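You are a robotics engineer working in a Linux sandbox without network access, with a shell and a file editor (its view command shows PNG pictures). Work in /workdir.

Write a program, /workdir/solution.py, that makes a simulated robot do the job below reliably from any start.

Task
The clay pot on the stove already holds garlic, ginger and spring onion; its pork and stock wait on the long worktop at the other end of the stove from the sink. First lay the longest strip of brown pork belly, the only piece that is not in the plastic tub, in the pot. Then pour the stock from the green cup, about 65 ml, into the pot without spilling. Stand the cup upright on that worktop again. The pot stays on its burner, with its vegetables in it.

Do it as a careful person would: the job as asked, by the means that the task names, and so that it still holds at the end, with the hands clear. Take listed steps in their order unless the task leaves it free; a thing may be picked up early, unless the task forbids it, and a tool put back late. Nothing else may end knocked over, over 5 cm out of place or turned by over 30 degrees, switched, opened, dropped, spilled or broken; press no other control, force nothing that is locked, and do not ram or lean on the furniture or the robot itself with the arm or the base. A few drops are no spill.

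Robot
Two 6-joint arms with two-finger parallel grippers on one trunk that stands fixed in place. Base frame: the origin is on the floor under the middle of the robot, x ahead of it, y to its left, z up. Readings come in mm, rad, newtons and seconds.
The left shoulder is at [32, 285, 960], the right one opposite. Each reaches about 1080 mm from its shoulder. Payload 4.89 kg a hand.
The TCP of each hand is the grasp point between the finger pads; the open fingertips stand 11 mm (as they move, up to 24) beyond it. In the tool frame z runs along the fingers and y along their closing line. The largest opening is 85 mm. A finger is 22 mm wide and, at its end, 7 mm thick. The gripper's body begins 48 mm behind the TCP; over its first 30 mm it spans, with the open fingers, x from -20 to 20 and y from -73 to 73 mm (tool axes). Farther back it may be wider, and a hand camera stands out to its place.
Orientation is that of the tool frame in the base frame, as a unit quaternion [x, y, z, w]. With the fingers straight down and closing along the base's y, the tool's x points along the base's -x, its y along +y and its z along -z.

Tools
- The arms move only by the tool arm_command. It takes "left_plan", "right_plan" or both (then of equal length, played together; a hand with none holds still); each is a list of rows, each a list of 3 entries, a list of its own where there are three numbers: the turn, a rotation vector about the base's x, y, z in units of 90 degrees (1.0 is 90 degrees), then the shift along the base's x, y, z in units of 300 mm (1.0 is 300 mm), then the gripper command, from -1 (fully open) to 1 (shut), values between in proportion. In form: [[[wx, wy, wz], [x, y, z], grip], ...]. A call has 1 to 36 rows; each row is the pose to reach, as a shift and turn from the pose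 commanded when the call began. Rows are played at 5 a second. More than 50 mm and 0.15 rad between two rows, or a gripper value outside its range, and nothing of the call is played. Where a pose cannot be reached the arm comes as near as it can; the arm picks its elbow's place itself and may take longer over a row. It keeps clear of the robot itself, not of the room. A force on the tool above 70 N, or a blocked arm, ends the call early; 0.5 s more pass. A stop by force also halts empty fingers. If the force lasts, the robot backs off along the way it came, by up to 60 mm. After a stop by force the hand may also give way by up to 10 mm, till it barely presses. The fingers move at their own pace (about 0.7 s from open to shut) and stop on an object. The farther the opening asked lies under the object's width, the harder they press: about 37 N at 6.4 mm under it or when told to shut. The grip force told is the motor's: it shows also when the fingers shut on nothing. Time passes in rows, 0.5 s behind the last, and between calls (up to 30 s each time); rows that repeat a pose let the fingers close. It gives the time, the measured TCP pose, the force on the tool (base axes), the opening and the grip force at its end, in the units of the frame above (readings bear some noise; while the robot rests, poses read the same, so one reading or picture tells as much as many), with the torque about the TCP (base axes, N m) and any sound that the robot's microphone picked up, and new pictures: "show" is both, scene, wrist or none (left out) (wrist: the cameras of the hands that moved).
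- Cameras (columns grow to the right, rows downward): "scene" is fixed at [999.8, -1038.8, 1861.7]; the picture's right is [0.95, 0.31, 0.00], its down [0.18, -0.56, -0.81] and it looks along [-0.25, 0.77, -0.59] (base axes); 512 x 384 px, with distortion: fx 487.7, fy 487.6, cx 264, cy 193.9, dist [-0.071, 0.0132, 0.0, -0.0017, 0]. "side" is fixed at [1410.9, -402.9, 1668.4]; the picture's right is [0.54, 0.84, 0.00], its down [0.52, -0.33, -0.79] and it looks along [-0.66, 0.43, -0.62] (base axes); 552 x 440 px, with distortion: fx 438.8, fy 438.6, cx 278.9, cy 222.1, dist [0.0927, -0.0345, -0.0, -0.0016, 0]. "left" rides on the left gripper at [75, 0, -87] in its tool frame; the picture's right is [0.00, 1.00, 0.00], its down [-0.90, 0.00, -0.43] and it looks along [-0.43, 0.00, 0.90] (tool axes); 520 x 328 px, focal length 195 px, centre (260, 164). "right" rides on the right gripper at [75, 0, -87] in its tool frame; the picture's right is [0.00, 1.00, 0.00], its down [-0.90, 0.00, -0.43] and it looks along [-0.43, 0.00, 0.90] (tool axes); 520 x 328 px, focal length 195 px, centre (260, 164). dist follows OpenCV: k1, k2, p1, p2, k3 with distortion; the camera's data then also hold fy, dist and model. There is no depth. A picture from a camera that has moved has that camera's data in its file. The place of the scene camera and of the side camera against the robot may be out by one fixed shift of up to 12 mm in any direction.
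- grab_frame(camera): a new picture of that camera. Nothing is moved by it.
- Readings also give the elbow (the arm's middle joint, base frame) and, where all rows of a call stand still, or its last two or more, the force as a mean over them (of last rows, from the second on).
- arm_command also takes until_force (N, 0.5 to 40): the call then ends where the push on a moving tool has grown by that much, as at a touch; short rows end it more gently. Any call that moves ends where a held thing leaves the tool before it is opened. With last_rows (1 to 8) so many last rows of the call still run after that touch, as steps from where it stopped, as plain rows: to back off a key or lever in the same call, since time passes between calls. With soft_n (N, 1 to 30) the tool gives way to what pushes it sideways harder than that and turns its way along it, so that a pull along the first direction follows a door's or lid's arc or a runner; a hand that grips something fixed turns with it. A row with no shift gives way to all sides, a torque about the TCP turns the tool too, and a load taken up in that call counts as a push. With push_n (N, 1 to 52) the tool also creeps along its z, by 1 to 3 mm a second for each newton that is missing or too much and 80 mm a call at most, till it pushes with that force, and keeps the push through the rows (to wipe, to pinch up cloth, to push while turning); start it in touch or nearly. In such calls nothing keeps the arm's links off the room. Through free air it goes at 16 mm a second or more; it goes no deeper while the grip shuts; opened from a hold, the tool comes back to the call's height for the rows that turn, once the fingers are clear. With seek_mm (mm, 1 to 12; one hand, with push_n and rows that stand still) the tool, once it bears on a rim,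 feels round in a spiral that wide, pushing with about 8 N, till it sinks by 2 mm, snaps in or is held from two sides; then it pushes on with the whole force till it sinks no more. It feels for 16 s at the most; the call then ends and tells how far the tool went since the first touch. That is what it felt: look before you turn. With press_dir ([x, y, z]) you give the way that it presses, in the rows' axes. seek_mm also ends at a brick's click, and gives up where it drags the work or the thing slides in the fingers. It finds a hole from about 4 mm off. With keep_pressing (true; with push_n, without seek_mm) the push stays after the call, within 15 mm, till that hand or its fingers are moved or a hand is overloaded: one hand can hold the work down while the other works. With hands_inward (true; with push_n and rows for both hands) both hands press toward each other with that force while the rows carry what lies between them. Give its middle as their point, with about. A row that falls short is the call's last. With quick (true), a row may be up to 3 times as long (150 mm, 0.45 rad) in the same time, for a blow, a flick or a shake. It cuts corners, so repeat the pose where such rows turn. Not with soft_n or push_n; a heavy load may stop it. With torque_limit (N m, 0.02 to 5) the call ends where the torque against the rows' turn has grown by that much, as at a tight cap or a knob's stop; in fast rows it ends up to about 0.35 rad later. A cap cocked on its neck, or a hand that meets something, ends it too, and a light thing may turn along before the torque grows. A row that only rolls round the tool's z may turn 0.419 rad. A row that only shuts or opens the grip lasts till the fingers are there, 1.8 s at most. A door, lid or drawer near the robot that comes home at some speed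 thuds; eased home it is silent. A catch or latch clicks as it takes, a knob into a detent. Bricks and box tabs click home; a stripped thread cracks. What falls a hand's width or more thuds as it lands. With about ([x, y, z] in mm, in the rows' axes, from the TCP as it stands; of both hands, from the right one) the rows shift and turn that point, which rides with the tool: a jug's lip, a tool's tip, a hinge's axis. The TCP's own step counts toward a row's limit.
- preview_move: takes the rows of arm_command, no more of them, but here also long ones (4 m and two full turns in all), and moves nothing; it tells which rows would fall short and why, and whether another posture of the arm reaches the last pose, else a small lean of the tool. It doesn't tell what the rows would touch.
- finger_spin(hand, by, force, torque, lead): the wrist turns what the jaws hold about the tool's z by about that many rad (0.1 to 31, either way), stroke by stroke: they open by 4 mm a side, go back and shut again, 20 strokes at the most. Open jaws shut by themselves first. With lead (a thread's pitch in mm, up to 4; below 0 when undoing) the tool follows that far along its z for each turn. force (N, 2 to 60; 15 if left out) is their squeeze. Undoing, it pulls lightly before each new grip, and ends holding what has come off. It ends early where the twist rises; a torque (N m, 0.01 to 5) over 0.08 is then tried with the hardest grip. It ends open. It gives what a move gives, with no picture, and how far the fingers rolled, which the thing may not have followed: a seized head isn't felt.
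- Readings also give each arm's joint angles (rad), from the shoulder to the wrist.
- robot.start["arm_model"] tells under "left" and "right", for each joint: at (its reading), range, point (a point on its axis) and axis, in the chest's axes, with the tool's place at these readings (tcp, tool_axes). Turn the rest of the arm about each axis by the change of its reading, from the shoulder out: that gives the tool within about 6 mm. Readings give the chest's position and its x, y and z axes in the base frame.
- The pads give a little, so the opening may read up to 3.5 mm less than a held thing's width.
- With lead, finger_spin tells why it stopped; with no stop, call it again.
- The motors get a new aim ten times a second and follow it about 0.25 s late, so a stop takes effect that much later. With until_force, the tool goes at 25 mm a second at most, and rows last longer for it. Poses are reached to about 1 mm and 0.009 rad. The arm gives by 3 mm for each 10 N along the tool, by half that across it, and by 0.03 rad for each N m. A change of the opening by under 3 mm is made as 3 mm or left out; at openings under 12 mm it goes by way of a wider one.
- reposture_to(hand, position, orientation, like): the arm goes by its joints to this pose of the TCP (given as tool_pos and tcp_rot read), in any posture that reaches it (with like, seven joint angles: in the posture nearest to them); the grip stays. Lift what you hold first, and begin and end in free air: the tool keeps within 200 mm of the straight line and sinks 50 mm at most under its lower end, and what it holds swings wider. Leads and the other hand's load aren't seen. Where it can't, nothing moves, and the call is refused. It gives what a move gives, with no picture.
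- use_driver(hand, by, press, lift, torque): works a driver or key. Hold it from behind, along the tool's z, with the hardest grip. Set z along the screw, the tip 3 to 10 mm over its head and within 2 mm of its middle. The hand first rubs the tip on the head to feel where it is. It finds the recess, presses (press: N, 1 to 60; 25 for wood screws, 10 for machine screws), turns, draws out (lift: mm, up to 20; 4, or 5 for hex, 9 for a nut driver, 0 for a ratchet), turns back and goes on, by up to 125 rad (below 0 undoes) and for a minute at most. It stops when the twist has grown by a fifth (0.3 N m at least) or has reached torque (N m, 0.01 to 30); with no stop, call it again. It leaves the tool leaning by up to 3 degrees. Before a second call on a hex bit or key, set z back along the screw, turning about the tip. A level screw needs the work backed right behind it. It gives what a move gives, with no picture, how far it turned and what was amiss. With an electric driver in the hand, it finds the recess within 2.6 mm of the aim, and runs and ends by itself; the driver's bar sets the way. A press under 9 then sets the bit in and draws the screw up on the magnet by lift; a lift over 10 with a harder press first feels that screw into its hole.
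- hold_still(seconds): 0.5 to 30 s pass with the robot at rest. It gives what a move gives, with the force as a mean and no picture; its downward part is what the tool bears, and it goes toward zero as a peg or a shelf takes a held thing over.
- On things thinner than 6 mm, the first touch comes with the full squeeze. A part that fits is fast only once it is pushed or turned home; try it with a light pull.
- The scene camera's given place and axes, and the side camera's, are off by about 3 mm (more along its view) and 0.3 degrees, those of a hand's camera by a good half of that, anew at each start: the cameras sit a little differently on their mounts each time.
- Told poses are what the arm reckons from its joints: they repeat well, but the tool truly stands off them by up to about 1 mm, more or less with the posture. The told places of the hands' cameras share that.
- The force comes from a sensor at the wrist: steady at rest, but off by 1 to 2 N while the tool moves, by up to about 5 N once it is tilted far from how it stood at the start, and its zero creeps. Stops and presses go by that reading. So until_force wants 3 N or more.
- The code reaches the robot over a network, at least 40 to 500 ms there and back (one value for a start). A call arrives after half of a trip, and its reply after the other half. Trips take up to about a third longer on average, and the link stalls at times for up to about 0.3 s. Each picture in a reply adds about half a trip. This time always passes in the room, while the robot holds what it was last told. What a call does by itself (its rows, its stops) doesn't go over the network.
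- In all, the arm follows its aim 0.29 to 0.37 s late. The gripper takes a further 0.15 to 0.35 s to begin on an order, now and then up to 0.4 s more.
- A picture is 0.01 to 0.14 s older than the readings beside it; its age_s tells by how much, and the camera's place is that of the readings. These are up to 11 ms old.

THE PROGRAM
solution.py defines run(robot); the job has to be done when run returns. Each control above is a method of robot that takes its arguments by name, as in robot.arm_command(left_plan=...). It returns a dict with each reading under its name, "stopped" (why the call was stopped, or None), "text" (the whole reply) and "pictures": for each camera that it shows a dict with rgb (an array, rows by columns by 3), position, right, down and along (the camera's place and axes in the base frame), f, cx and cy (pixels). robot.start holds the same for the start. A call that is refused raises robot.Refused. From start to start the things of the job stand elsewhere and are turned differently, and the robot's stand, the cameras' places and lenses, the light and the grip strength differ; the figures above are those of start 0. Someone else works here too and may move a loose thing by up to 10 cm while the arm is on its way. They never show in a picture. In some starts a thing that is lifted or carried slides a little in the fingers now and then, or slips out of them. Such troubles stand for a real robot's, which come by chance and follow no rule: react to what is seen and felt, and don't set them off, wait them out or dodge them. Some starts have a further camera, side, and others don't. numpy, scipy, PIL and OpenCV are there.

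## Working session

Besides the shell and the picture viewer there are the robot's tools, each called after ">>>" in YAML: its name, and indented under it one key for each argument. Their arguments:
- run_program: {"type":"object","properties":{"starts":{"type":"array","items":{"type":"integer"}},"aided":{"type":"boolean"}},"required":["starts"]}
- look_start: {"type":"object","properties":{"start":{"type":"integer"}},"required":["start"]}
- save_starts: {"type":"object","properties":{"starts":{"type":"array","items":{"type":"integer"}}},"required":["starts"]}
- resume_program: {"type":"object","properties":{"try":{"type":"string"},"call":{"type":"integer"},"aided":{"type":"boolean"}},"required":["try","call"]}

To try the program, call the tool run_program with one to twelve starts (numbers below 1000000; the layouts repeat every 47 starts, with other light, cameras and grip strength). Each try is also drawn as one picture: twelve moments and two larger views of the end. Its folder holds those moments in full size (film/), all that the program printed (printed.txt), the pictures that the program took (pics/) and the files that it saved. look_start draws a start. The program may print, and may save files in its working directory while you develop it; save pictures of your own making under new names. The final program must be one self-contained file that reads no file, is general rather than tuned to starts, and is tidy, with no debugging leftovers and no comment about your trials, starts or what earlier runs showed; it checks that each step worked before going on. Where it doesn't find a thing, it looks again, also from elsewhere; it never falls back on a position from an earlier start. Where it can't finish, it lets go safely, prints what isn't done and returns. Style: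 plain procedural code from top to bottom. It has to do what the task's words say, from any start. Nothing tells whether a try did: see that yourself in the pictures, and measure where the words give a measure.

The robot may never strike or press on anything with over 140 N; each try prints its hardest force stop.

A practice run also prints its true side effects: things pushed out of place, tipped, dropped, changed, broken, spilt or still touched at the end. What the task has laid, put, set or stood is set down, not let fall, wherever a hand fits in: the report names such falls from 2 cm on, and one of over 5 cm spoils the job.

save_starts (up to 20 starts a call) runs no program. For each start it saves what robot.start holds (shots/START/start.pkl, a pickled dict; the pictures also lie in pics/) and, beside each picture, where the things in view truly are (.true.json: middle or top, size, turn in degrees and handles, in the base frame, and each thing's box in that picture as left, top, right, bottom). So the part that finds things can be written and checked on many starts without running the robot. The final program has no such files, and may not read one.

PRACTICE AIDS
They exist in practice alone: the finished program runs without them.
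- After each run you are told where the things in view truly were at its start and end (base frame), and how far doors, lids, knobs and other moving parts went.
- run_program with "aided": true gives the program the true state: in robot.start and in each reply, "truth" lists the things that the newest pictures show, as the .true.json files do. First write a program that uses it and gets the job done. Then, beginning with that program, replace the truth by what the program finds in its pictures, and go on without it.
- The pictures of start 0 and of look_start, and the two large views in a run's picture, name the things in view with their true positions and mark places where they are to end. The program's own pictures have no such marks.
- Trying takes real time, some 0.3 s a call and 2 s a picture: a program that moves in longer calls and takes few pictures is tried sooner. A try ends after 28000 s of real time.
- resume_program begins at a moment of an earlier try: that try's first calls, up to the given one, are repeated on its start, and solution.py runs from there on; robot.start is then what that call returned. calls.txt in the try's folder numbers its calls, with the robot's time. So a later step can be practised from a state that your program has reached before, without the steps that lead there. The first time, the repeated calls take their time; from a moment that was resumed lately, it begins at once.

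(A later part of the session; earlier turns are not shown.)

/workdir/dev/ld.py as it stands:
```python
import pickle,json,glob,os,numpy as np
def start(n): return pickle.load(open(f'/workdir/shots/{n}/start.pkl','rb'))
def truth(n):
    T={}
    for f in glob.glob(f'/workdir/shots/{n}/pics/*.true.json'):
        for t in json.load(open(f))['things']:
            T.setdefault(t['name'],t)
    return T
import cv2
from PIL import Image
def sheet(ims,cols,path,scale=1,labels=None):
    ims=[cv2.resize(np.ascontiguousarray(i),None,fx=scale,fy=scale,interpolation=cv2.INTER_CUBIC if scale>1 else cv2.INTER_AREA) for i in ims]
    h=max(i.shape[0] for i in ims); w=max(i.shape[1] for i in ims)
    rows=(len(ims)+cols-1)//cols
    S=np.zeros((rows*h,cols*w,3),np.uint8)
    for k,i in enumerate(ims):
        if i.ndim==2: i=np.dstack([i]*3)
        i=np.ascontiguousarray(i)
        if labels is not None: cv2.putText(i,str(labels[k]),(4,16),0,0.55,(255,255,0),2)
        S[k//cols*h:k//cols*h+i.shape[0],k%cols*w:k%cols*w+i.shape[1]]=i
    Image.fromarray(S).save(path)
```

View /tmp/a.png

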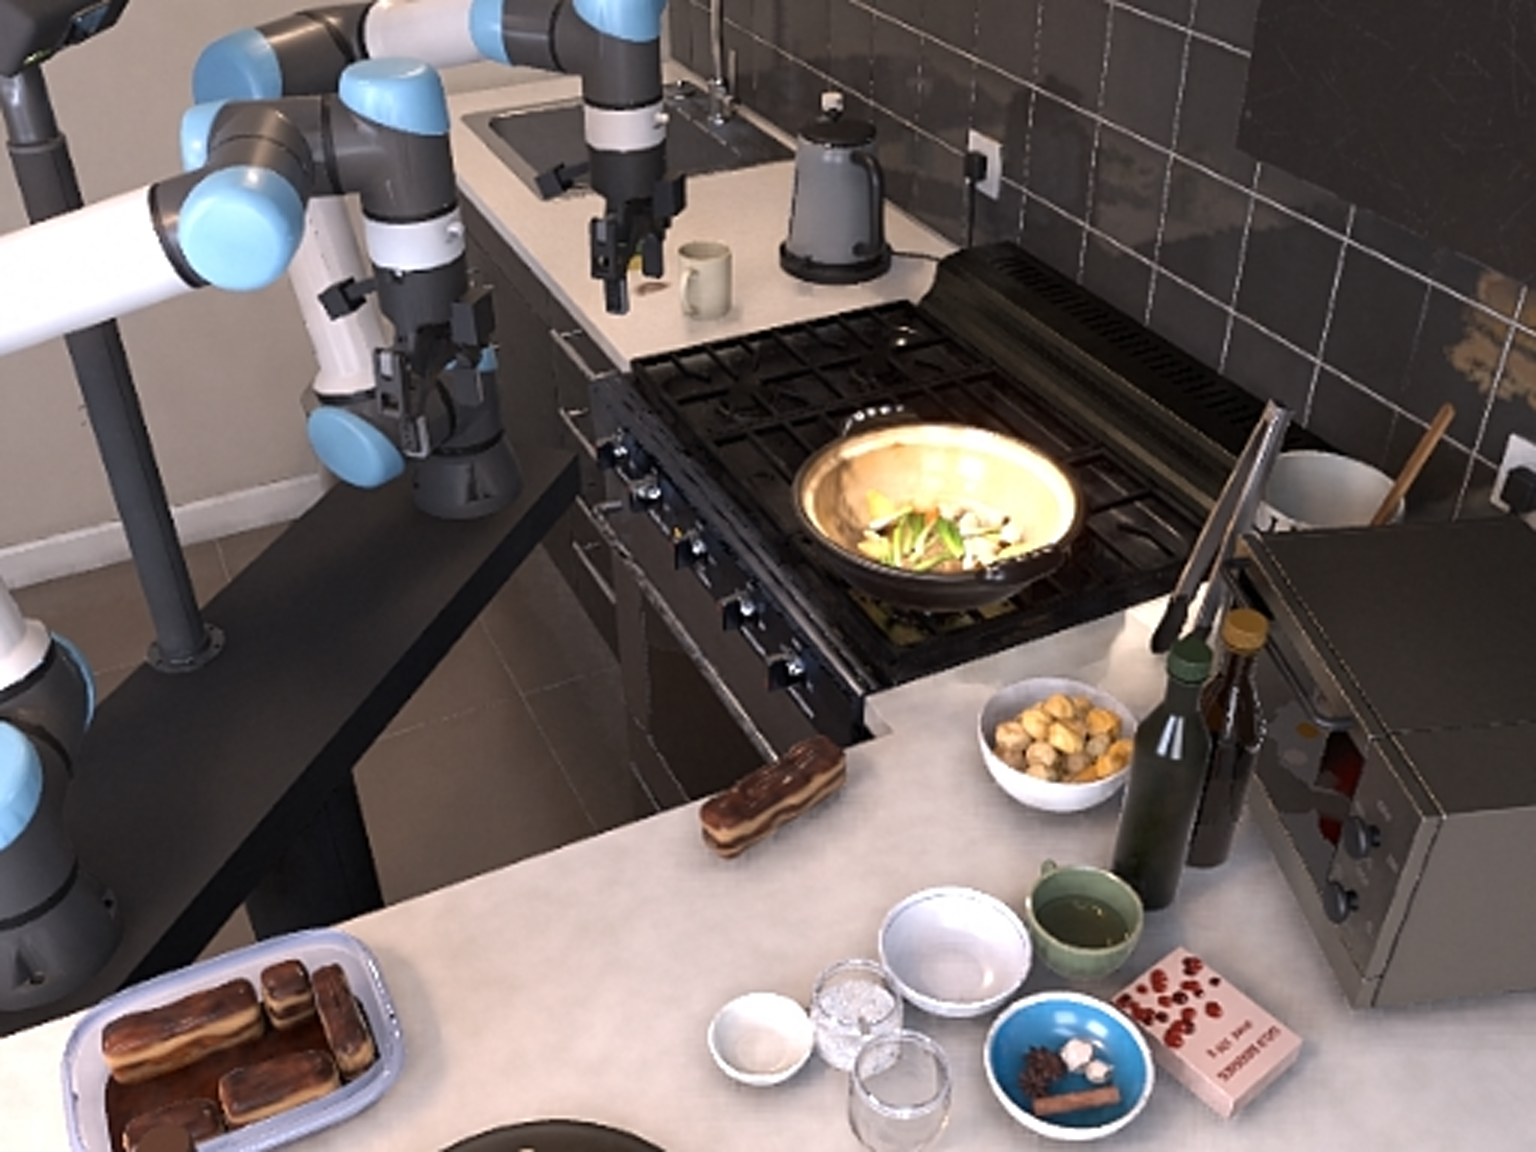

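View /tmp/b.png

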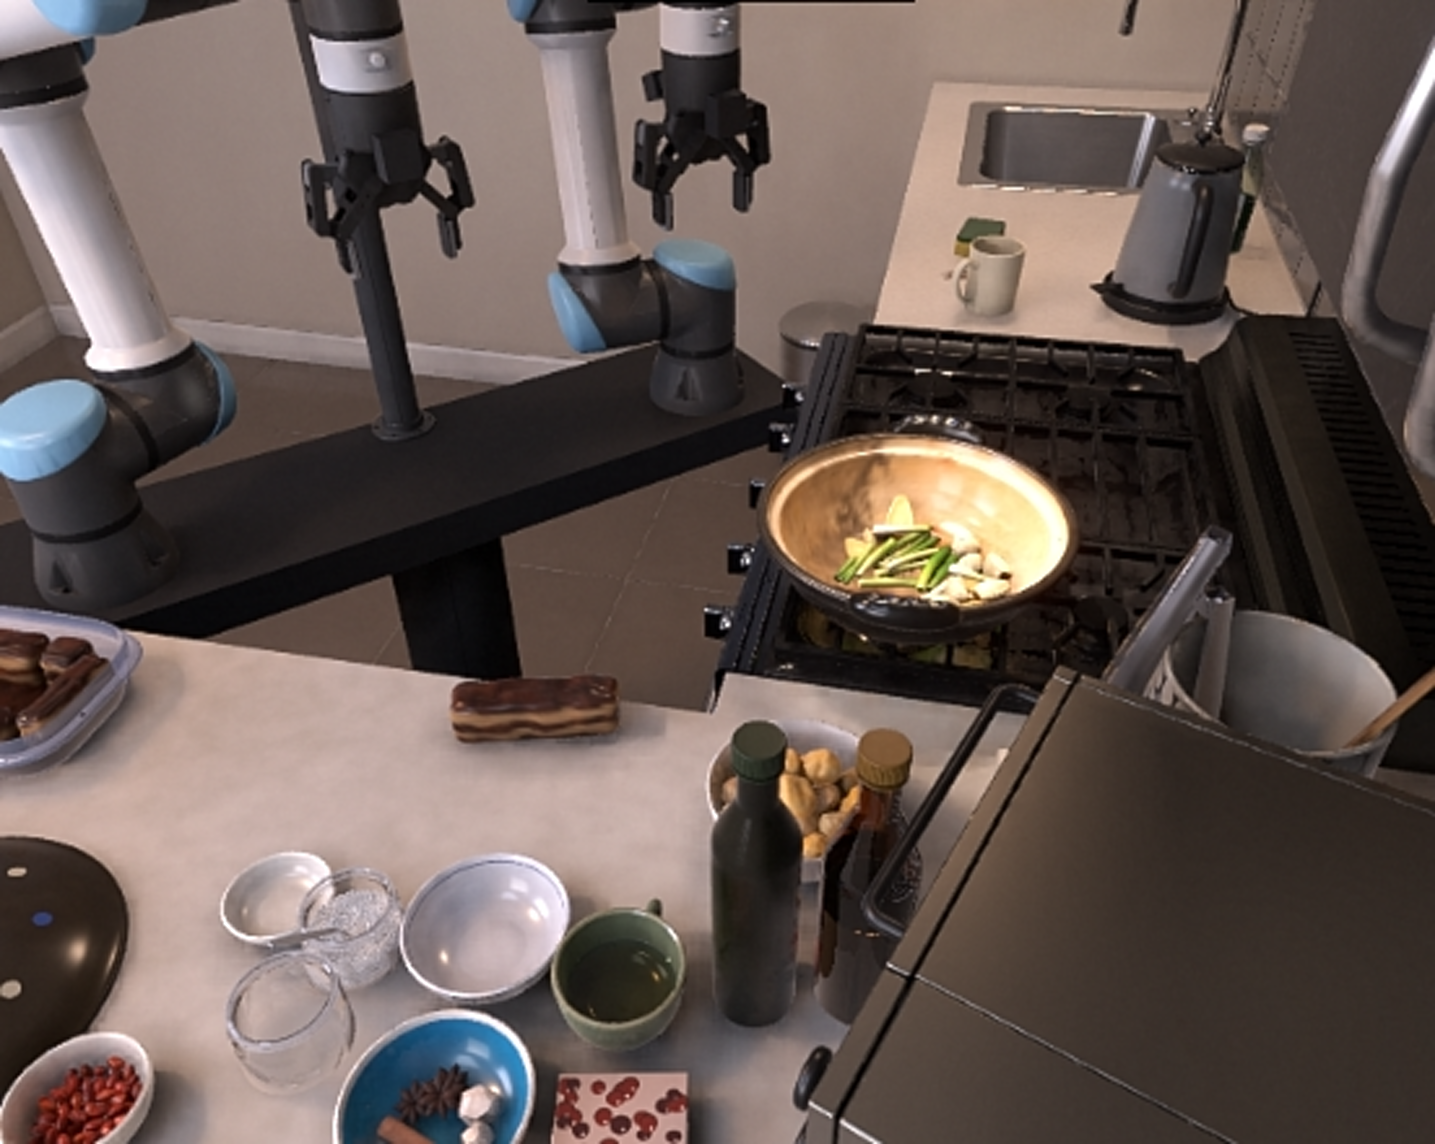

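View /tmp/c.png

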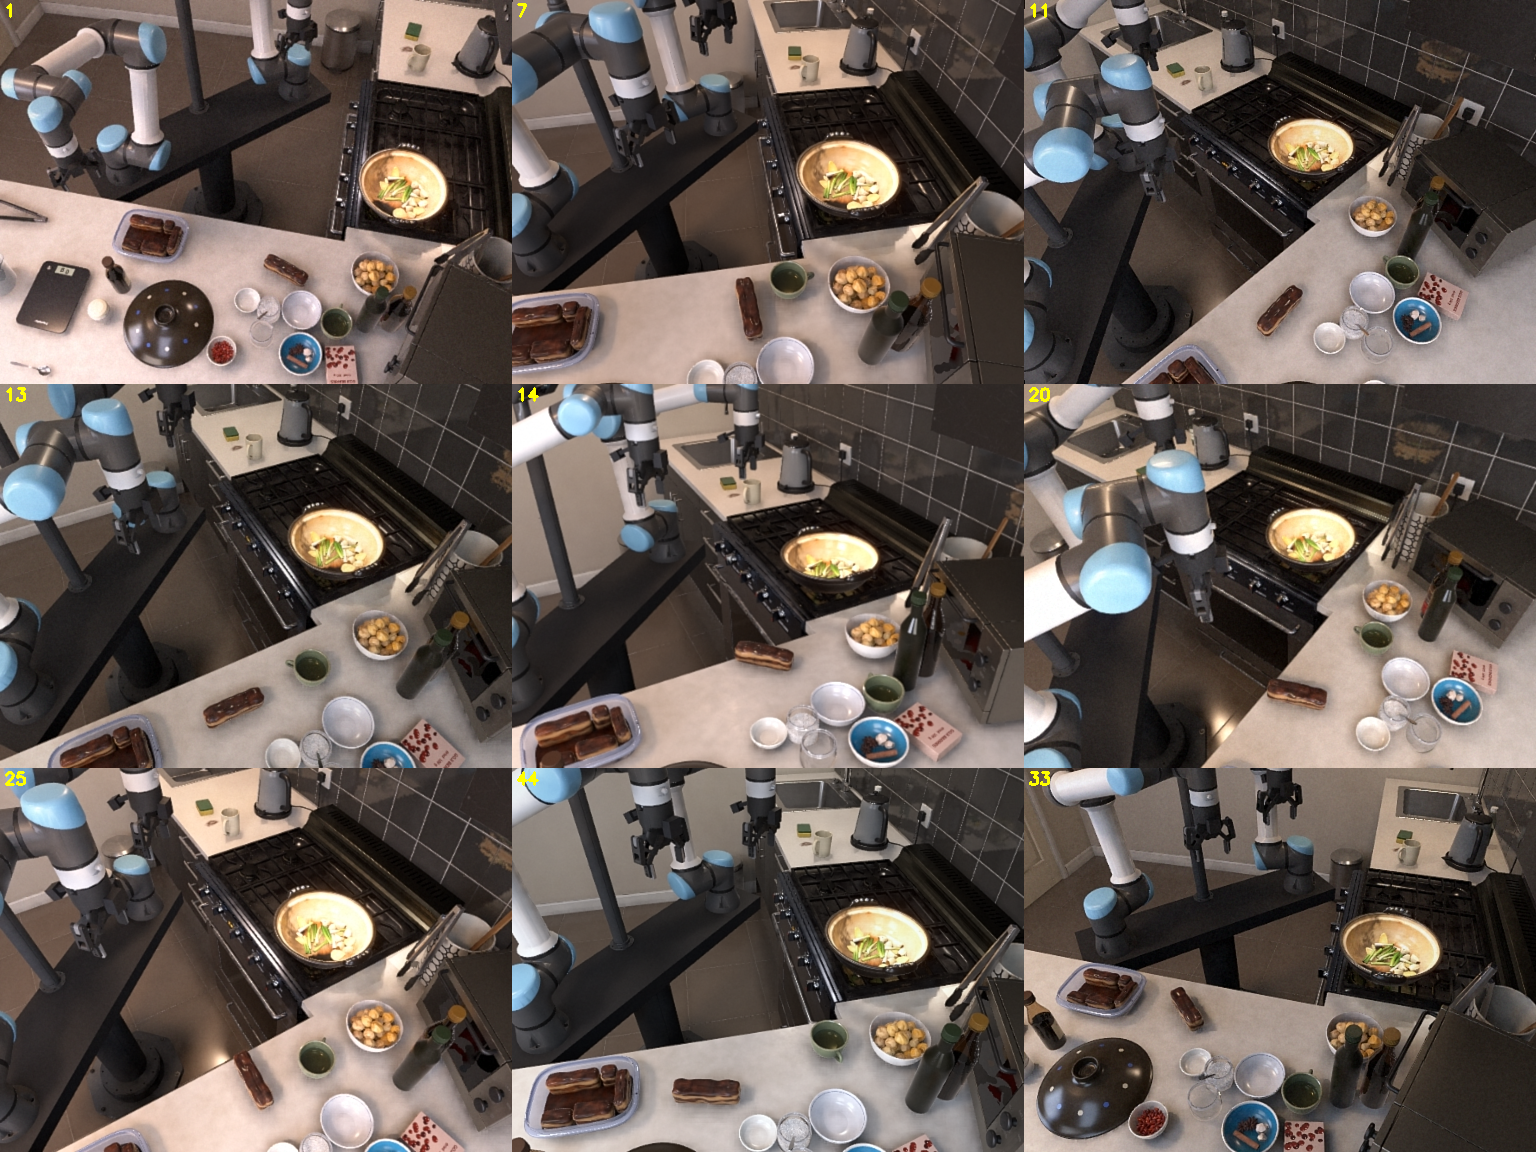

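```bash
cd /workdir/dev; cat > geo.py <<'E'
import numpy as np, cv2
from scipy.spatial.transform import Rotation as Rot
def axes(c): return np.array([c['right'],c['down'],c['along']],float)
def K(c): return np.array([[c['f'],0,c['cx']],[0,c.get('fy',c['f']),c['cy']],[0,0,1.]])
def project(c,P):
    P=np.atleast_2d(np.asarray(P,float)); q=(P-c['position'])@axes(c).T
    d=np.asarray(c.get('dist',np.zeros(5)),float)
    uv,_=cv2.projectPoints(q,np.zeros(3),np.zeros(3),K(c),d); return uv[:,0]
def rays(c,uv):
    uv=np.atleast_2d(np.asarray(uv,float)); d=np.asarray(c.get('dist',np.zeros(5)),float)
    n=cv2.undistortPoints(uv[:,None],K(c),d)[:,0]
    r=np.c_[n,np.ones(len(n))]@axes(c); return r/np.linalg.norm(r,axis=1)[:,None]
def onplane(c,uv,z):
    r=rays(c,uv); p=np.asarray(c['position']); return p+r*((z-p[2])/r[:,2])[:,None]
def tri(obs):
    A=np.zeros((3,3));b=np.zeros(3)
    for c,uv in obs:
        r=rays(c,uv)[0];M=np.eye(3)-np.outer(r,r);A+=M;b+=M@np.asarray(c['position'])
    return np.linalg.solve(A,b)
E
python3 -c "
from ld import *; from geo import *
np.set_printoptions(precision=1,suppress=True)
s=start(0)['pictures']; a,b=s['scene'],s['side']
for n,p,q in [('green bottle cap',(1190,650),(760,738)),('brown cap',(1246,622),(884,748)),('tongs tip',(1275,405),(1218,532)),('oven corner',(1245,535),(1060,668)),('white bowl',(955,948),(486,925)),('blue bowl',(1070,1062),(436,1095)),('nut bowl',(1058,735),(795,790)),('cup',(1085,910),(619,970)),('handle',(1048,865),(654,905)),('jar',(857,995),(352,905)),('glass',(900,1075),(284,1000)),('cam',(345,297),(310,60)),('box',(472,310),(392,158))]:
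    print(n,tri([(a,np.array(p)/3),(b,np.array(q)/2.6)]))
print(project(a,s['right']['position'])*3,project(a,start(0)['right_tool_pos'])*3)
for n in range(0,60,3):
    s=start(n); print(n,s['chest position'],s['right_tool_pos'],s['right_tcp_rot'],s['left_tool_pos'],s['left_tcp_rot'],s['pictures']['scene']['position'],s['pictures']['scene']['f'],s['pictures']['scene']['rgb'].shape,s['pictures']['right']['f'],s['pictures']['right']['rgb'].shape, 'dist' in s['pictures']['right'])
"
python3 -c "
from ld import *
s=start(0)['pictures']; t=start(33)['pictures']; u=start(44)['pictures']
sheet([s['scene']['rgb'][60:180,90:200],s['side']['rgb'][0:120,100:210],t['scene']['rgb'][0:120,130:240],u['scene']['rgb'][10:130,100:210]],4,'/tmp/a.png',3.5)
"
```

```text
green bottle cap [1017.4 -123.2 1169.9]
brown cap [1056.7  -58.7 1159.2]
tongs tip [1055.   228.3 1205.2]
oven corner [1048.2  104.  1136.7]
white bowl [ 884.6 -271.5  944.8]
blue bowl [ 988.9 -350.   947.5]
nut bowl [919.7 -18.  966.3]
cup [ 977.6 -210.6  956. ]
handle [ 938.8 -160.6  946. ]
jar [ 825.  -348.6  957.4]
glass [ 875.4 -410.   959.9]
cam [ 327.3 -130.4 1383.9]
box [ 418.   -96.4 1345.3]
[[352.  315.8]] [[445.6 421.1]]
0 [0.1, -0.1, 960.0] [376.3, -94.5, 1239.9] [0.0, 1.0, 0.0, 0.0] [427.0, 206.5, 1240.0] [0.0, 1.0, 0.0, 0.0] [  999.8 -1038.8  1861.7] 487.7 (384, 512, 3) 195.0 (328, 520, 3) False
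3 [-0.0, -0.1, 960.0] [376.1, -94.4, 1240.7] [-0.001, 1.0, 0.0, 0.001] [347.7, 172.9, 1301.6] [0.0, 1.0, 0.0, 0.0] [ 344.6 -617.1 1758.7] 407.6 (384, 512, 3) 195.0 (328, 520, 3) False
6 [0.0, -0.2, 960.1] [362.6, -138.5, 1302.0] [-0.001, 1.0, 0.001, 0.001] [341.3, 184.7, 1338.6] [0.0, 1.0, 0.0, 0.0] [1156.1 -325.7 1930.4] 322.6 (384, 512, 3) 195.0 (328, 520, 3) False
9 [0.2, 0.1, 960.1] [368.0, -123.5, 1298.4] [0.0, 1.0, 0.001, 0.0] [414.9, 229.8, 1275.8] [0.0, 1.0, 0.0, 0.0] [ 675.9 -837.8 1621.5] 407.9 (384, 512, 3) 195.0 (328, 520, 3) False
12 [0.1, -0.0, 959.9] [375.2, -99.1, 1295.2] [0.0, 1.0, 0.002, 0.0] [347.3, 172.9, 1329.1] [-0.001, 1.0, 0.0, -0.001] [ 664.5 -795.2 1598.1] 405.6 (384, 512, 3) 195.0 (328, 520, 3) False
15 [0.0, -0.0, 960.1] [445.2, -164.7, 1240.0] [0.0, 1.0, 0.0, 0.001] [406.7, 243.2, 1273.9] [0.001, 1.0, -0.002, -0.001] [1210.8 -621.4 1647.9] 347.5 (384, 512, 3) 195.0 (328, 520, 3) False
18 [-0.0, 0.2, 960.2] [373.4, -105.7, 1239.6] [0.0, 1.0, 0.0, 0.0] [348.1, 171.7, 1304.4] [-0.001, 1.0, 0.0, 0.0] [ 668.5 -794.5 1611.9] 429.7 (384, 512, 3) 195.0 (328, 520, 3) False
21 [-0.0, -0.2, 959.9] [350.7, -165.6, 1341.0] [0.0, 1.0, 0.0, 0.0] [427.4, 204.3, 1240.8] [0.001, 1.0, -0.001, 0.001] [1436.8 -502.  1647.6] 383.5 (384, 512, 3) 195.0 (328, 520, 3) False
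24 [-0.1, 0.0, 959.9] [372.7, -108.5, 1240.4] [-0.001, 1.0, 0.0, 0.0] [411.9, 233.9, 1291.0] [0.001, 1.0, -0.001, -0.001] [ 680.4 -645.7 1815.3] 403.4 (384, 512, 3) 195.0 (328, 520, 3) False
27 [0.0, -0.0, 959.9] [502.3, -249.7, 1239.8] [0.0, 1.0, 0.0, -0.001] [353.0, 160.9, 1285.8] [0.0, 1.0, 0.0, 0.0] [ 742.9 -612.2 1851.2] 375.7 (384, 512, 3) 195.0 (328, 520, 3) False
30 [0.1, 0.1, 959.9] [366.2, -128.7, 1297.0] [-0.001, 1.0, 0.002, 0.001] [352.6, 161.7, 1301.6] [0.0, 1.0, 0.0, 0.0] [ 970.6 -765.2 1655. ] 383.8 (384, 512, 3) 195.0 (328, 520, 3) False
33 [-0.1, 0.1, 959.9] [376.2, -92.6, 1239.9] [0.0, 1.0, 0.0, 0.0] [358.9, 147.0, 1288.0] [0.0, 1.0, 0.0, 0.0] [1381.9 -440.2 1780.9] 390.5 (384, 512, 3) 195.0 (328, 520, 3) False
36 [0.2, 0.2, 960.0] [376.0, -96.2, 1318.0] [-0.001, 1.0, 0.002, 0.0] [406.6, 244.1, 1288.4] [0.0, 1.0, 0.0, 0.0] [1187.2 -354.6 1909.5] 345.8 (384, 512, 3) 195.0 (328, 520, 3) False
39 [-0.1, 0.1, 959.9] [453.9, -138.6, 1239.7] [0.0, 1.0, 0.0, 0.0] [407.8, 242.5, 1275.4] [-0.001, 1.0, 0.0, 0.001] [ 993.  -796.7 1674.4] 386.2 (384, 512, 3) 195.0 (328, 520, 3) False
42 [-0.0, -0.1, 959.9] [364.6, -133.0, 1317.5] [-0.001, 1.0, 0.0, 0.001] [392.4, 266.5, 1296.2] [0.0, 1.0, -0.001, 0.001] [1208.7 -487.8 1774.1] 344.7 (384, 512, 3) 195.0 (328, 520, 3) False
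45 [0.1, 0.0, 959.9] [378.0, -87.8, 1275.5] [0.0, 1.0, 0.0, 0.0] [425.1, 209.5, 1261.6] [0.001, 1.0, 0.0, 0.0] [1101.7 -797.6 1619.2] 401.3 (384, 512, 3) 195.0 (328, 520, 3) False
48 [0.0, -0.0, 959.8] [379.9, -77.3, 1293.7] [0.0, 1.0, 0.001, 0.001] [404.3, 249.0, 1299.2] [0.0, 1.0, 0.0, 0.001] [ 879.6 -697.1 1715.3] 381.1 (384, 512, 3) 195.0 (328, 520, 3) False
51 [0.0, -0.1, 959.9] [358.3, -148.9, 1315.8] [0.001, 1.0, 0.0, 0.0] [405.4, 246.4, 1285.4] [-0.001, 1.0, 0.0, 0.0] [1303.9 -503.9 1722. ] 367.0 (384, 512, 3) 195.0 (328, 520, 3) False
54 [0.1, -0.0, 960.1] [376.4, -95.8, 1299.1] [0.002, 1.0, 0.002, 0.0] [416.8, 225.7, 1277.3] [0.0, 1.0, 0.0, 0.0] [ 818.4 -570.8 1762.1] 356.9 (384, 512, 3) 195.0 (328, 520, 3) False
57 [0.0, 0.1, 959.9] [368.4, -122.4, 1303.9] [0.0, 1.0, 0.002, 0.0] [402.1, 252.1, 1294.5] [0.0, 1.0, 0.0, 0.0] [1288.  -500.7 1737.8] 362.8 (384, 512, 3) 195.0 (328, 520, 3) False
```

View /tmp/a.png

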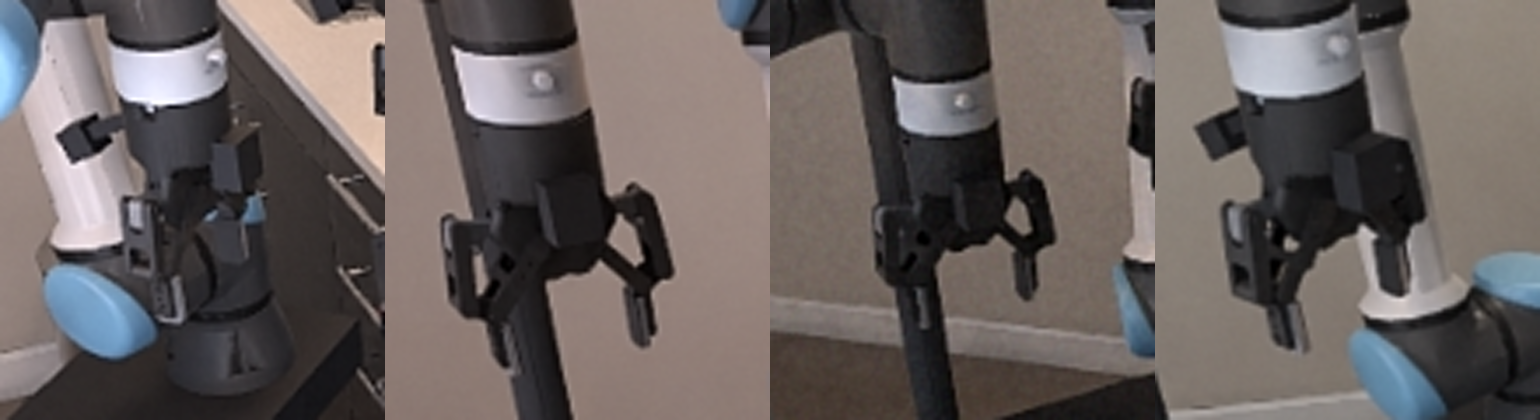

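```bash
cd /workdir/dev; cat > kin.py <<'E'
import numpy as np
from scipy.spatial.transform import Rotation as Rot
IDX=[0,1,3,4,5,6]
def rotm(ax,a):
    x,y,z=ax; c,s=np.cos(a),np.sin(a); C=1-c
    return np.array([[c+x*x*C,x*y*C-z*s,x*z*C+y*s],[y*x*C+z*s,c+y*y*C,y*z*C-x*s],[z*x*C-y*s,z*y*C+x*s,c+z*z*C]])
def model(s,hand):
    m=s['arm_model'][hand]; ax=np.array(m['axis'])[IDX]; ax/=np.linalg.norm(ax,axis=1)[:,None]
    ch=np.array(s['chest position'])
    return dict(at=np.array(m['at'])[IDX],ax=ax,pt=np.array(m['point'])[IDX]+ch,rng=np.array(m['range'])[IDX],tcp=np.array(m['tcp'])+ch,R=Rot.from_matrix(np.array(m['tool_axes']).T).as_matrix())
def fk(m,q):
    R=np.eye(3);t=np.zeros(3);P=[];A=[]
    for i in range(6):
        P.append(R@m['pt'][i]+t);A.append(R@m['ax'][i])
        r=rotm(m['ax'][i],q[i]-m['at'][i]); t=t+R@(m['pt'][i]-r@m['pt'][i]); R=R@r
    return R@m['tcp']+t,R@m['R'],np.array(P),np.array(A)
def ik(m,p,R,q):
    q=np.array(q,float)
    for it in range(60):
        t,Rt,P,A=fk(m,q)
        e=np.r_[p-t,200*Rot.from_matrix(R@Rt.T).as_rotvec()]
        if np.linalg.norm(e)<0.3: return q,True
        J=np.r_[np.cross(A,t-P).T,200*A.T]
        d=J.T@np.linalg.solve(J@J.T+25*np.eye(6),e)
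        d*=min(1,0.3/max(abs(d).max(),1e-9))
        q=np.clip(q+d,m['rng'][:,0],m['rng'][:,1])
    return q,False
def Rz(a): return rotm((0,0,1),np.radians(a))
def Ry(a): return rotm((0,1,0),np.radians(a))
def Rx(a): return rotm((1,0,0),np.radians(a))
DOWN=np.diag([-1.,1,-1])
def tool(az,tilt,roll=0): return Rz(az)@Ry(-tilt)@DOWN@Rz(roll)
E
cat > ../solution.py <<'E'
import numpy as np, pickle, time
from scipy.spatial.transform import Rotation as Rot, Slerp
def Rz(a): return Rot.from_euler('z',a,degrees=True).as_matrix()
def Ry(a): return Rot.from_euler('y',a,degrees=True).as_matrix()
DOWN=np.diag([-1.,1,-1])
def tool(az,tilt,roll=0): return Rz(az)@Ry(-tilt)@DOWN@Rz(roll)
def run(robot):
    s=robot.start
    cmd={h:(np.array(s[h+'_tool_pos']),Rot.from_quat(s[h+'_tcp_rot']).as_matrix()) for h in ('left','right')}
    log=[]
    def move(h,p,R,g=-1,show='wrist'):
        p0,R0=cmd[h]; p=np.array(p,float); w=Rot.from_matrix(R@R0.T).as_rotvec()
        n=int(max(np.linalg.norm(p-p0)/40,np.linalg.norm(w)/0.12))+1
        rows=[[list(w*k/n/(np.pi/2)),list((p-p0)*k/n/300),g] for k in range(1,n+1)]
        r=robot.arm_command(**{h+'_plan':rows},show=show)
        cmd[h]=(p,R); print(p,r['text']); log.append(r); return r
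    T={t['name']:t for t in s['truth']}
    c=np.array(T['green cup']['centre']); k=np.array(T['clay pot']['centre']); p=np.array(T['long pork belly strip']['centre'])
    move('right',[620,-250,1200],tool(15,0))
    move('right',[p[0]-20,p[1],1060],tool(15,0))
    move('right',[c[0]-150,c[1]-30,1130],tool(15,0))
    move('right',[c[0]-100,c[1]-20,1040],tool(15,20))
    move('right',[c[0]-60,c[1]-10,1020],tool(15,20),g=1)
    move('right',[c[0]-110,c[1]+40,1040],tool(-20,35))
    move('right',[c[0]-110,c[1]-60,1040],tool(40,35))
    move('right',[c[0]-130,c[1]-30,1050],tool(15,60))
    move('right',[620,-250,1200],tool(15,0))
    move('left',[k[0]-100,k[1],1200],tool(-10,0))
    move('left',[k[0]-20,k[1],1120],tool(-10,0),show='both')
    pickle.dump(log,open('log.pkl','wb'))
E
```

```text
(no output)
```

>>> run_program:
  starts: [0]
  aided: true

```text
start 0: the program ran to its end; ended at 22 s after 11 calls; force stops 0; side effects: none; picture: runs/004_start0/film.png
truly, at the start (base frame, mm): long pork belly strip middle [692.0, -145.0, 934.0], turned 60.0 degrees; clay pot middle [743.0, 247.0, 993.0], turned -135.0 degrees; green cup middle [973.0, -207.0, 935.0], turned 127.0 degrees; worktop top [615.0, -700.0, 910.0], turned -135.0 degrees; ginger slice middle [670.0, 301.0, 963.0], turned -146.0 degrees; garlic clove middle [672.0, 256.0, 954.0], turned 156.0 degrees; oven dial middle [439.0, 286.0, 866.0], turned to 0.0 degrees (shut 0.0, open 270.0); ginger slice middle [685.0, 234.0, 952.0], turned -135.0 degrees; spring onion piece middle [684.0, 288.0, 959.0], turned 50.0 degrees; rear right burner knob middle [536.0, 189.0, 866.0], turned to 0.0 degrees (shut 0.0, open 270.0); spring onion piece middle [700.0, 201.0, 954.0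], turned -68.0 degrees; spring onion piece middle [700.0, 216.0, 955.0], turned -62.0 degrees; spring onion piece middle [706.0, 235.0, 956.0], turned 106.0 degrees; spring onion piece middle [698.0, 287.0, 953.0], turned -86.0 degrees; spring onion piece middle [709.0, 274.0, 952.0], turned 100.0 degrees; spring onion piece middle [717.0, 281.0, 952.0], turned 97.0 degrees
truly, at the end (base frame, mm): long pork belly strip middle [692.0, -145.0, 934.0], turned 60.0 degrees; clay pot middle [743.0, 247.0, 993.0], turned -135.0 degrees; green cup middle [973.0, -207.0, 935.0], turned 127.0 degrees; spring onion piece middle [728.0, 267.0, 956.0], turned 91.0 degrees; spring onion piece middle [706.0, 235.0, 956.0], turned 106.0 degrees; spring onion piece middle [753.0, 270.0, 959.0], turned 119.0 degrees; spring onion piece middle [734.0, 255.0, 952.0], turned 77.0 degrees; spring onion piece middle [700.0, 216.0, 955.0], turned -62.0 degrees; spring onion piece middle [747.0, 226.0, 953.0], turned 58.0 degrees; spring onion piece middle [709.0, 274.0, 952.0], turned 100.0 degrees; spring onion piece middle [684.0, 288.0, 959.0], turned 50.0 degrees; spring onion piece middle [717.0, 281.0, 952.0], turned 97.0 degrees; spring onion piece middle [698.0, 287.0, 953.0], turned -86.0 degrees; spring onion piece middle [762.0, 277.0, 955.0], turned 115.0 degrees; ginger slice middle [685.0, 234.0, 952.0], turned -135.0 degrees; spring onion piece middle [700.0, 201.0, 954.0], turned -68.0 degrees
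truly, parts that move: oven dial turns from 0 (shut) to 270 (open) degrees: 0 at the start, 0 to 0 on the way, 0 at the end; rear right burner knob turns from 0 (shut) to 270 (open) degrees: 0 at the start, 0 to 0 on the way, 0 at the end
1, -0.0, 960.0]
chest axes: [[1.0, 0.0, 0.0], [0.0, 1.0, -0.0001], [0.0, 0.0001, 1.0]]
[ 620. -250. 1200.] time: 18.8
left_tool_pos: [427.1, 206.6, 1240.0]
left_tcp_rot: [0.0, 1.0, 0.0, 0.0]
left_wrist_force: [0.2, -0.7, 0.3]
left_torque: [0.11, 0.01, 0.0]
left_grip_width: 85.1
left_gripper_force: 0.1
left_joint angles: [0.206, -0.178, 0.0, 1.482, 1.304, 1.571, 0.204]
left_elbow: [-15.0, 428.1, 1378.1]
right_tool_pos: [619.1, -250.0, 1200.8]
right_tcp_rot: [-0.131, 0.991, -0.001, 0.002]
right_wrist_force: [0.4, -0.1, 0.2]
right_torque: [0.01, 0.06, 0.0]
right_grip_width: 84.7
right_gripper_force: 0.0
right_joint angles: [0.065, 0.194, 0.0, 1.21, 1.407, 1.573, -0.201]
right_elbow: [141.0, -408.0, 1377.2]
right joints allow a turn about the tool's z of: [3.142, -2.793]
chest position: [0.1, -0.1, 960.0]
chest axes: [[1.0, 0.0, 0.0], [0.0, 1.0, 0.0], [0.0, 0.0, 1.0]]
[ 643.  247. 1200.] time: 20.8
left_tool_pos: [643.1, 247.0, 1199.7]
left_tcp_rot: [0.087, 0.996, 0.0, -0.003]
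left_wrist_force: [-0.6, 0.3, 0.0]
left_torque: [-0.05, -0.1, 0.0]
left_grip_width: 85.1
left_gripper_force: 0.0
left_joint angles: [0.066, 0.26, 0.0, 1.127, 1.382, 1.571, -0.108]
left_elbow: [168.1, 405.9, 1371.0]
right_tool_pos: [619.6, -250.0, 1200.6]
right_tcp_rot: [-0.131, 0.991, -0.002, 0.0]
right_wrist_force: [-0.2, -0.1, 0.3]
right_torque: [0.01, -0.01, 0.01]
right_grip_width: 84.7
right_gripper_force: 0.1
right_joint angles: [0.065, 0.197, 0.0, 1.206, 1.403, 1.574, -0.199]
right_elbow: [141.9, -408.1, 1376.9]
left joints allow a turn about the tool's z of: [2.793, -3.142]
chest position: [0.1, -0.1, 960.0]
chest axes: [[1.0, -0.0001, 0.0001], [0.0001, 1.0, 0.0001], [-0.0001, -0.0001, 1.0]]
[ 723.  247. 1120.] time: 22.2
left_tool_pos: [723.1, 247.1, 1120.5]
left_tcp_rot: [0.087, 0.996, 0.0, -0.003]
left_wrist_force: [-0.1, 0.0, -0.3]
left_torque: [-0.03, -0.02, 0.0]
left_grip_width: 85.1
left_gripper_force: 0.0
left_joint angles: [0.058, 0.442, 0.0, 1.08, 1.518, 1.571, -0.115]
left_elbow: [240.9, 401.9, 1344.0]
right_tool_pos: [619.6, -250.0, 1200.5]
right_tcp_rot: [-0.131, 0.991, -0.002, 0.0]
right_wrist_force: [0.3, 0.0, 0.4]
right_torque: [0.0, 0.05, -0.01]
right_grip_width: 84.7
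right_gripper_force: 0.0
right_joint angles: [0.065, 0.197, 0.0, 1.206, 1.403, 1.574, -0.199]
right_elbow: [141.9, -408.1, 1376.9]
left joints allow a turn about the tool's z of: [2.793, -3.142]
chest position: [0.1, -0.1, 960.0]
chest axes: [[1.0, -0.0001, 0.0], [0.0001, 1.0, 0.0], [0.0, 0.0, 1.0]]
```

```bash
cd /workdir; ls -R runs/004_start0 | head -60; cat runs/004_start0/calls.txt; grep -E "^\[|right_tool_pos|right_joint|short|reach" runs/004_start0/printed.txt | head -40; cd dev; python3 -c "
from ld import *
L=pickle.load(open('../runs/004_start0/log.pkl','rb'))
print([k for k in L[0]])
ims=[list(r['pictures'].values())[0]['rgb'] for r in L[:10]]+[L[10]['pictures']['left']['rgb']]
sheet(ims,3,'/tmp/a.png',1,range(11))
"
```

```text
runs/004_start0:
calls.txt
film
film.png
log.pkl
pics
printed.txt
solution.py

runs/004_start0/film:
00_0s.png
01_0s.png
02_6s.png
03_6s.png
04_11s.png
05_11s.png
06_19s.png
07_19s.png
08_22s.png
09_22s.png
10_22s.png
11_22s.png

runs/004_start0/pics:
000_left.json
000_left.png
000_right.json
000_right.png
000_scene.json
000_scene.png
000_side.json
000_side.png
001_right.json
001_right.png
002_right.json
002_right.png
003_right.json
003_right.png
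005_right.json
005_right.png
006_right.json
006_right.png
007_right.json
007_right.png
009_right.json
009_right.png
010_right.json
010_right.png
011_right.json
011_right.png
013_left.json
013_left.png
014_left.json
014_left.png
014_scene.json
014_scene.png
1 2.3 s arm_command
2 4.1 s arm_command
3 5.9 s arm_command
4 7.3 s arm_command
5 9.4 s arm_command
6 11.4 s arm_command
7 14.0 s arm_command
8 16.1 s arm_command
9 18.8 s arm_command
10 20.8 s arm_command
11 22.2 s arm_command
[ 620. -250. 1200.] time: 2.3
right_tool_pos: [620.3, -250.3, 1200.8]
right_joint angles: [0.063, 0.201, 0.0, 1.199, 1.395, 1.569, -0.201]
[ 672. -145. 1060.] time: 4.1
right_tool_pos: [671.8, -144.6, 1060.2]
right_joint angles: [0.222, 0.408, 0.0, 1.283, 1.689, 1.571, -0.04]
[ 823. -237. 1130.] time: 5.9
right_tool_pos: [822.1, -236.9, 1130.4]
right_joint angles: [0.063, 0.77, 0.0, 0.524, 1.292, 1.569, -0.199]
[ 873. -227. 1040.] time: 7.3
right_tool_pos: [873.0, -227.6, 1040.5]
right_joint angles: [0.051, 0.66, 0.0, 1.066, 2.063, 1.501, -0.199]
[ 913. -217. 1020.] time: 9.4
right_tool_pos: [912.7, -216.8, 1020.1]
right_joint angles: [0.061, 0.782, 0.0, 0.911, 2.035, 1.503, -0.188]
[ 863. -167. 1040.] time: 11.4
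right_tool_pos: [863.1, -167.6, 1040.5]
right_joint angles: [0.237, 0.66, 0.0, 1.19, 2.384, 1.894, 0.497]
[ 863. -267. 1040.] time: 14.0
right_tool_pos: [862.8, -266.8, 1040.0]
right_joint angles: [-0.101, 0.559, 0.0, 1.34, 2.356, 1.148, -0.7]
[ 843. -237. 1050.] time: 16.1
right_tool_pos: [842.7, -237.2, 1050.1]
right_joint angles: [-0.01, 0.538, 0.0, 1.691, 3.26, 1.335, -0.138]
[ 620. -250. 1200.] time: 18.8
right_tool_pos: [619.1, -250.0, 1200.8]
right_joint angles: [0.065, 0.194, 0.0, 1.21, 1.407, 1.573, -0.201]
[ 643.  247. 1200.] time: 20.8
right_tool_pos: [619.6, -250.0, 1200.6]
right_joint angles: [0.065, 0.197, 0.0, 1.206, 1.403, 1.574, -0.199]
[ 723.  247. 1120.] time: 22.2
right_tool_pos: [619.6, -250.0, 1200.5]
right_joint angles: [0.065, 0.197, 0.0, 1.206, 1.403, 1.574, -0.199]
['stopped', 'text', 'time', 'left_tool_pos', 'left_tcp_rot', 'left_wrist_force', 'left_torque', 'left_grip_width', 'left_gripper_force', 'left_joint angles', 'left_elbow', 'right_tool_pos', 'right_tcp_rot', 'right_wrist_force', 'right_torque', 'right_grip_width', 'right_gripper_force', 'right_joint angles', 'right_elbow', "right joints allow a turn about the tool's z of", 'chest position', 'chest axes', 'truth', 'pictures']
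```

View /tmp/a.png

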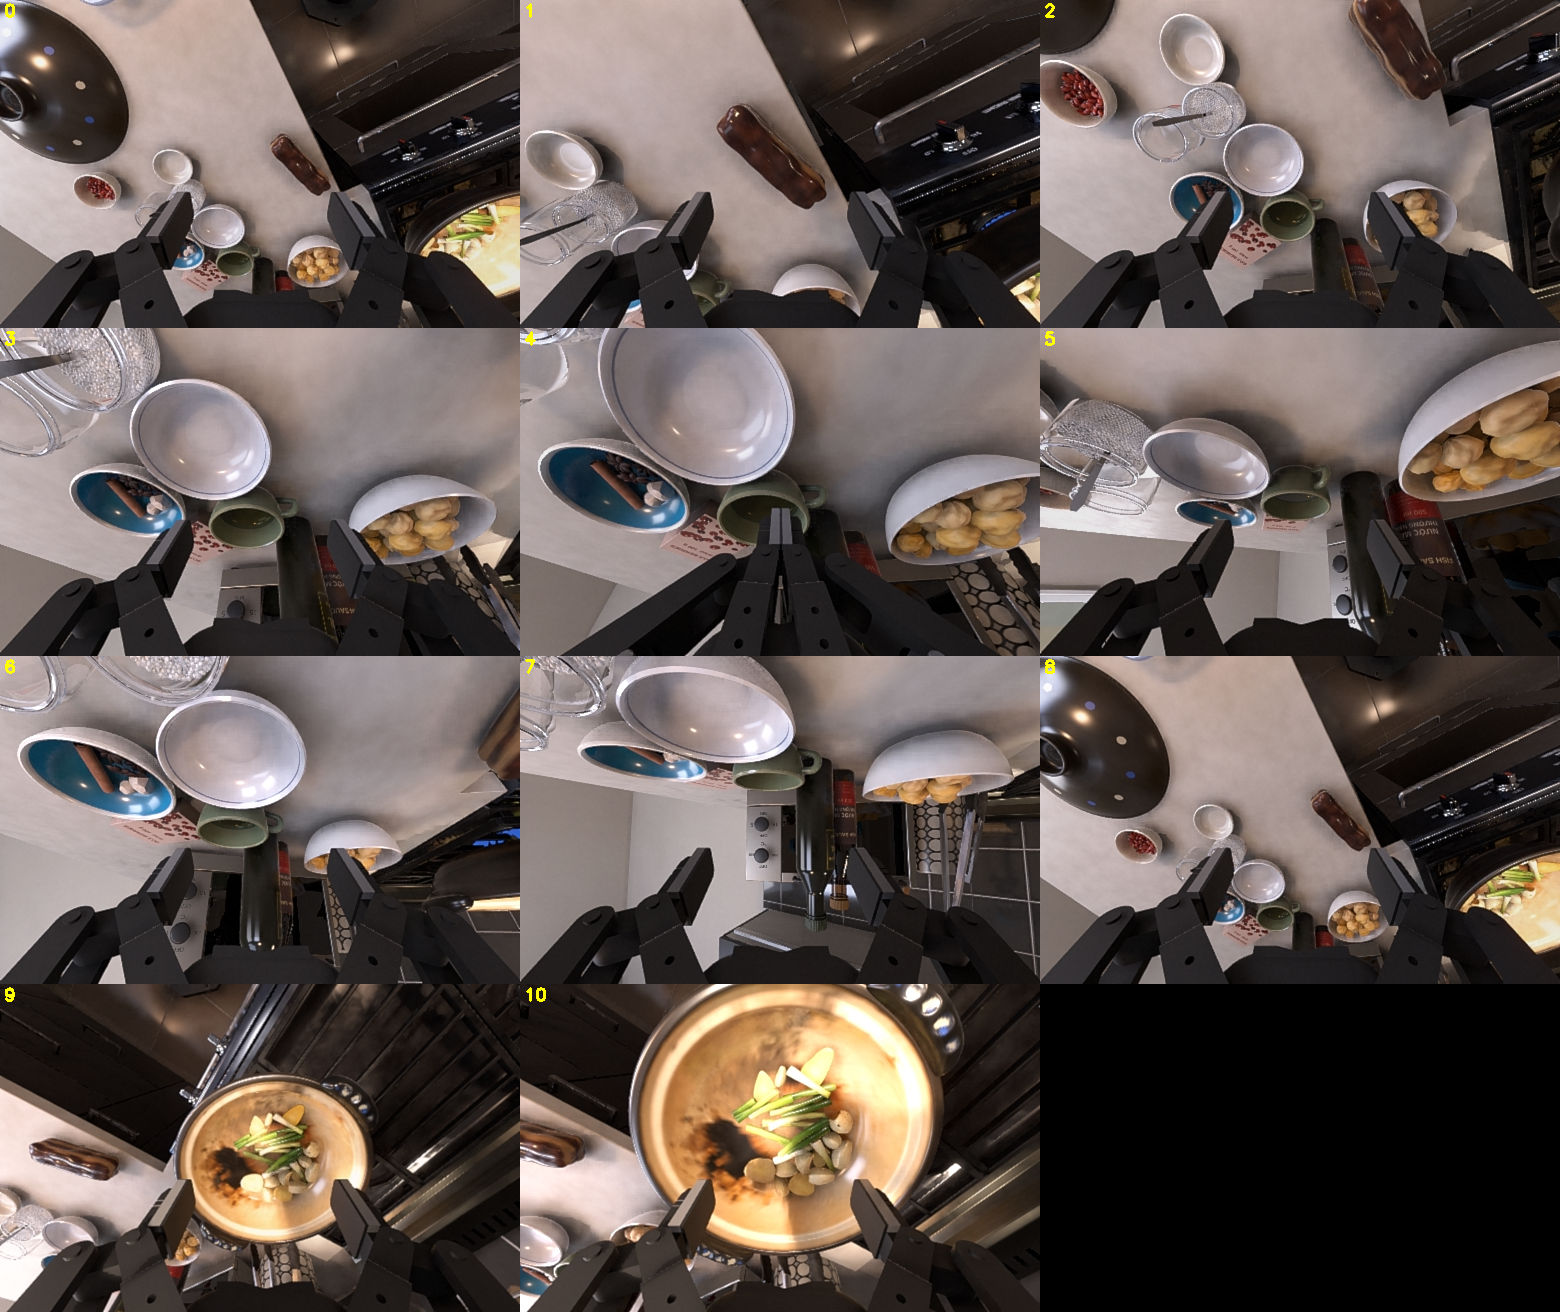

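```bash
cd /workdir/dev; python3 -c "
from ld import *; from geo import *
L=pickle.load(open('../runs/004_start0/log.pkl','rb'))
print([t for t in L[3]['truth'] if t['name']=='green cup'])
print(set(t['name'] for r in L for t in r['truth']))
ims=[]
a=np.linspace(0,2*np.pi,25)[:-1]
for i in (2,3,5,7):
    c=L[i]['pictures']['right']; u,v=project(c,[973,-207,940])[0].astype(int)
    im=cv2.resize(c['rgb'][v-50:v+50,u-62:u+62],None,fx=6,fy=6,interpolation=cv2.INTER_CUBIC)
    im=(255*(im/255.)**0.6).astype(np.uint8)
    for cx,cy,r,z,col in [(980.2,-216.6,47,961,(255,0,0)),(973,-207,47,961,(0,0,255)),(980.2,-216.6,25,910,(255,255,0))]:
        for p in project(c,np.c_[cx+r*np.cos(a),cy+r*np.sin(a),z+0*a]):
            cv2.circle(im,tuple(((p-[u-62,v-50]+.5)*6).astype(int).tolist()),2,col,-1)
    ims.append(im)
sheet(ims,2,'/tmp/a.png')
"
```

```text
[{'name': 'green cup', 'centre': [973.0, -207.0, 935.0], 'size': [118.0, 94.0, 51.0], 'yaw': 127.0, 'tilt': 0, 'foot_top_z': [910.0, 961.0]}]
{'sugar jar', 'narrow pork belly strip', 'ginger slice', 'spice bowl', 'cinnamon stick', 'spring onion piece', 'oil bottle', 'oven dial', 'star anise', 'rock sugar lump', 'rear right burner knob', 'green cup', 'clay pot', 'long pork belly strip', 'lid', 'sugar spoon', 'sauce dish', 'peeled chestnut', 'empty glass jar', 'small white bowl', 'garlic clove'}
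```

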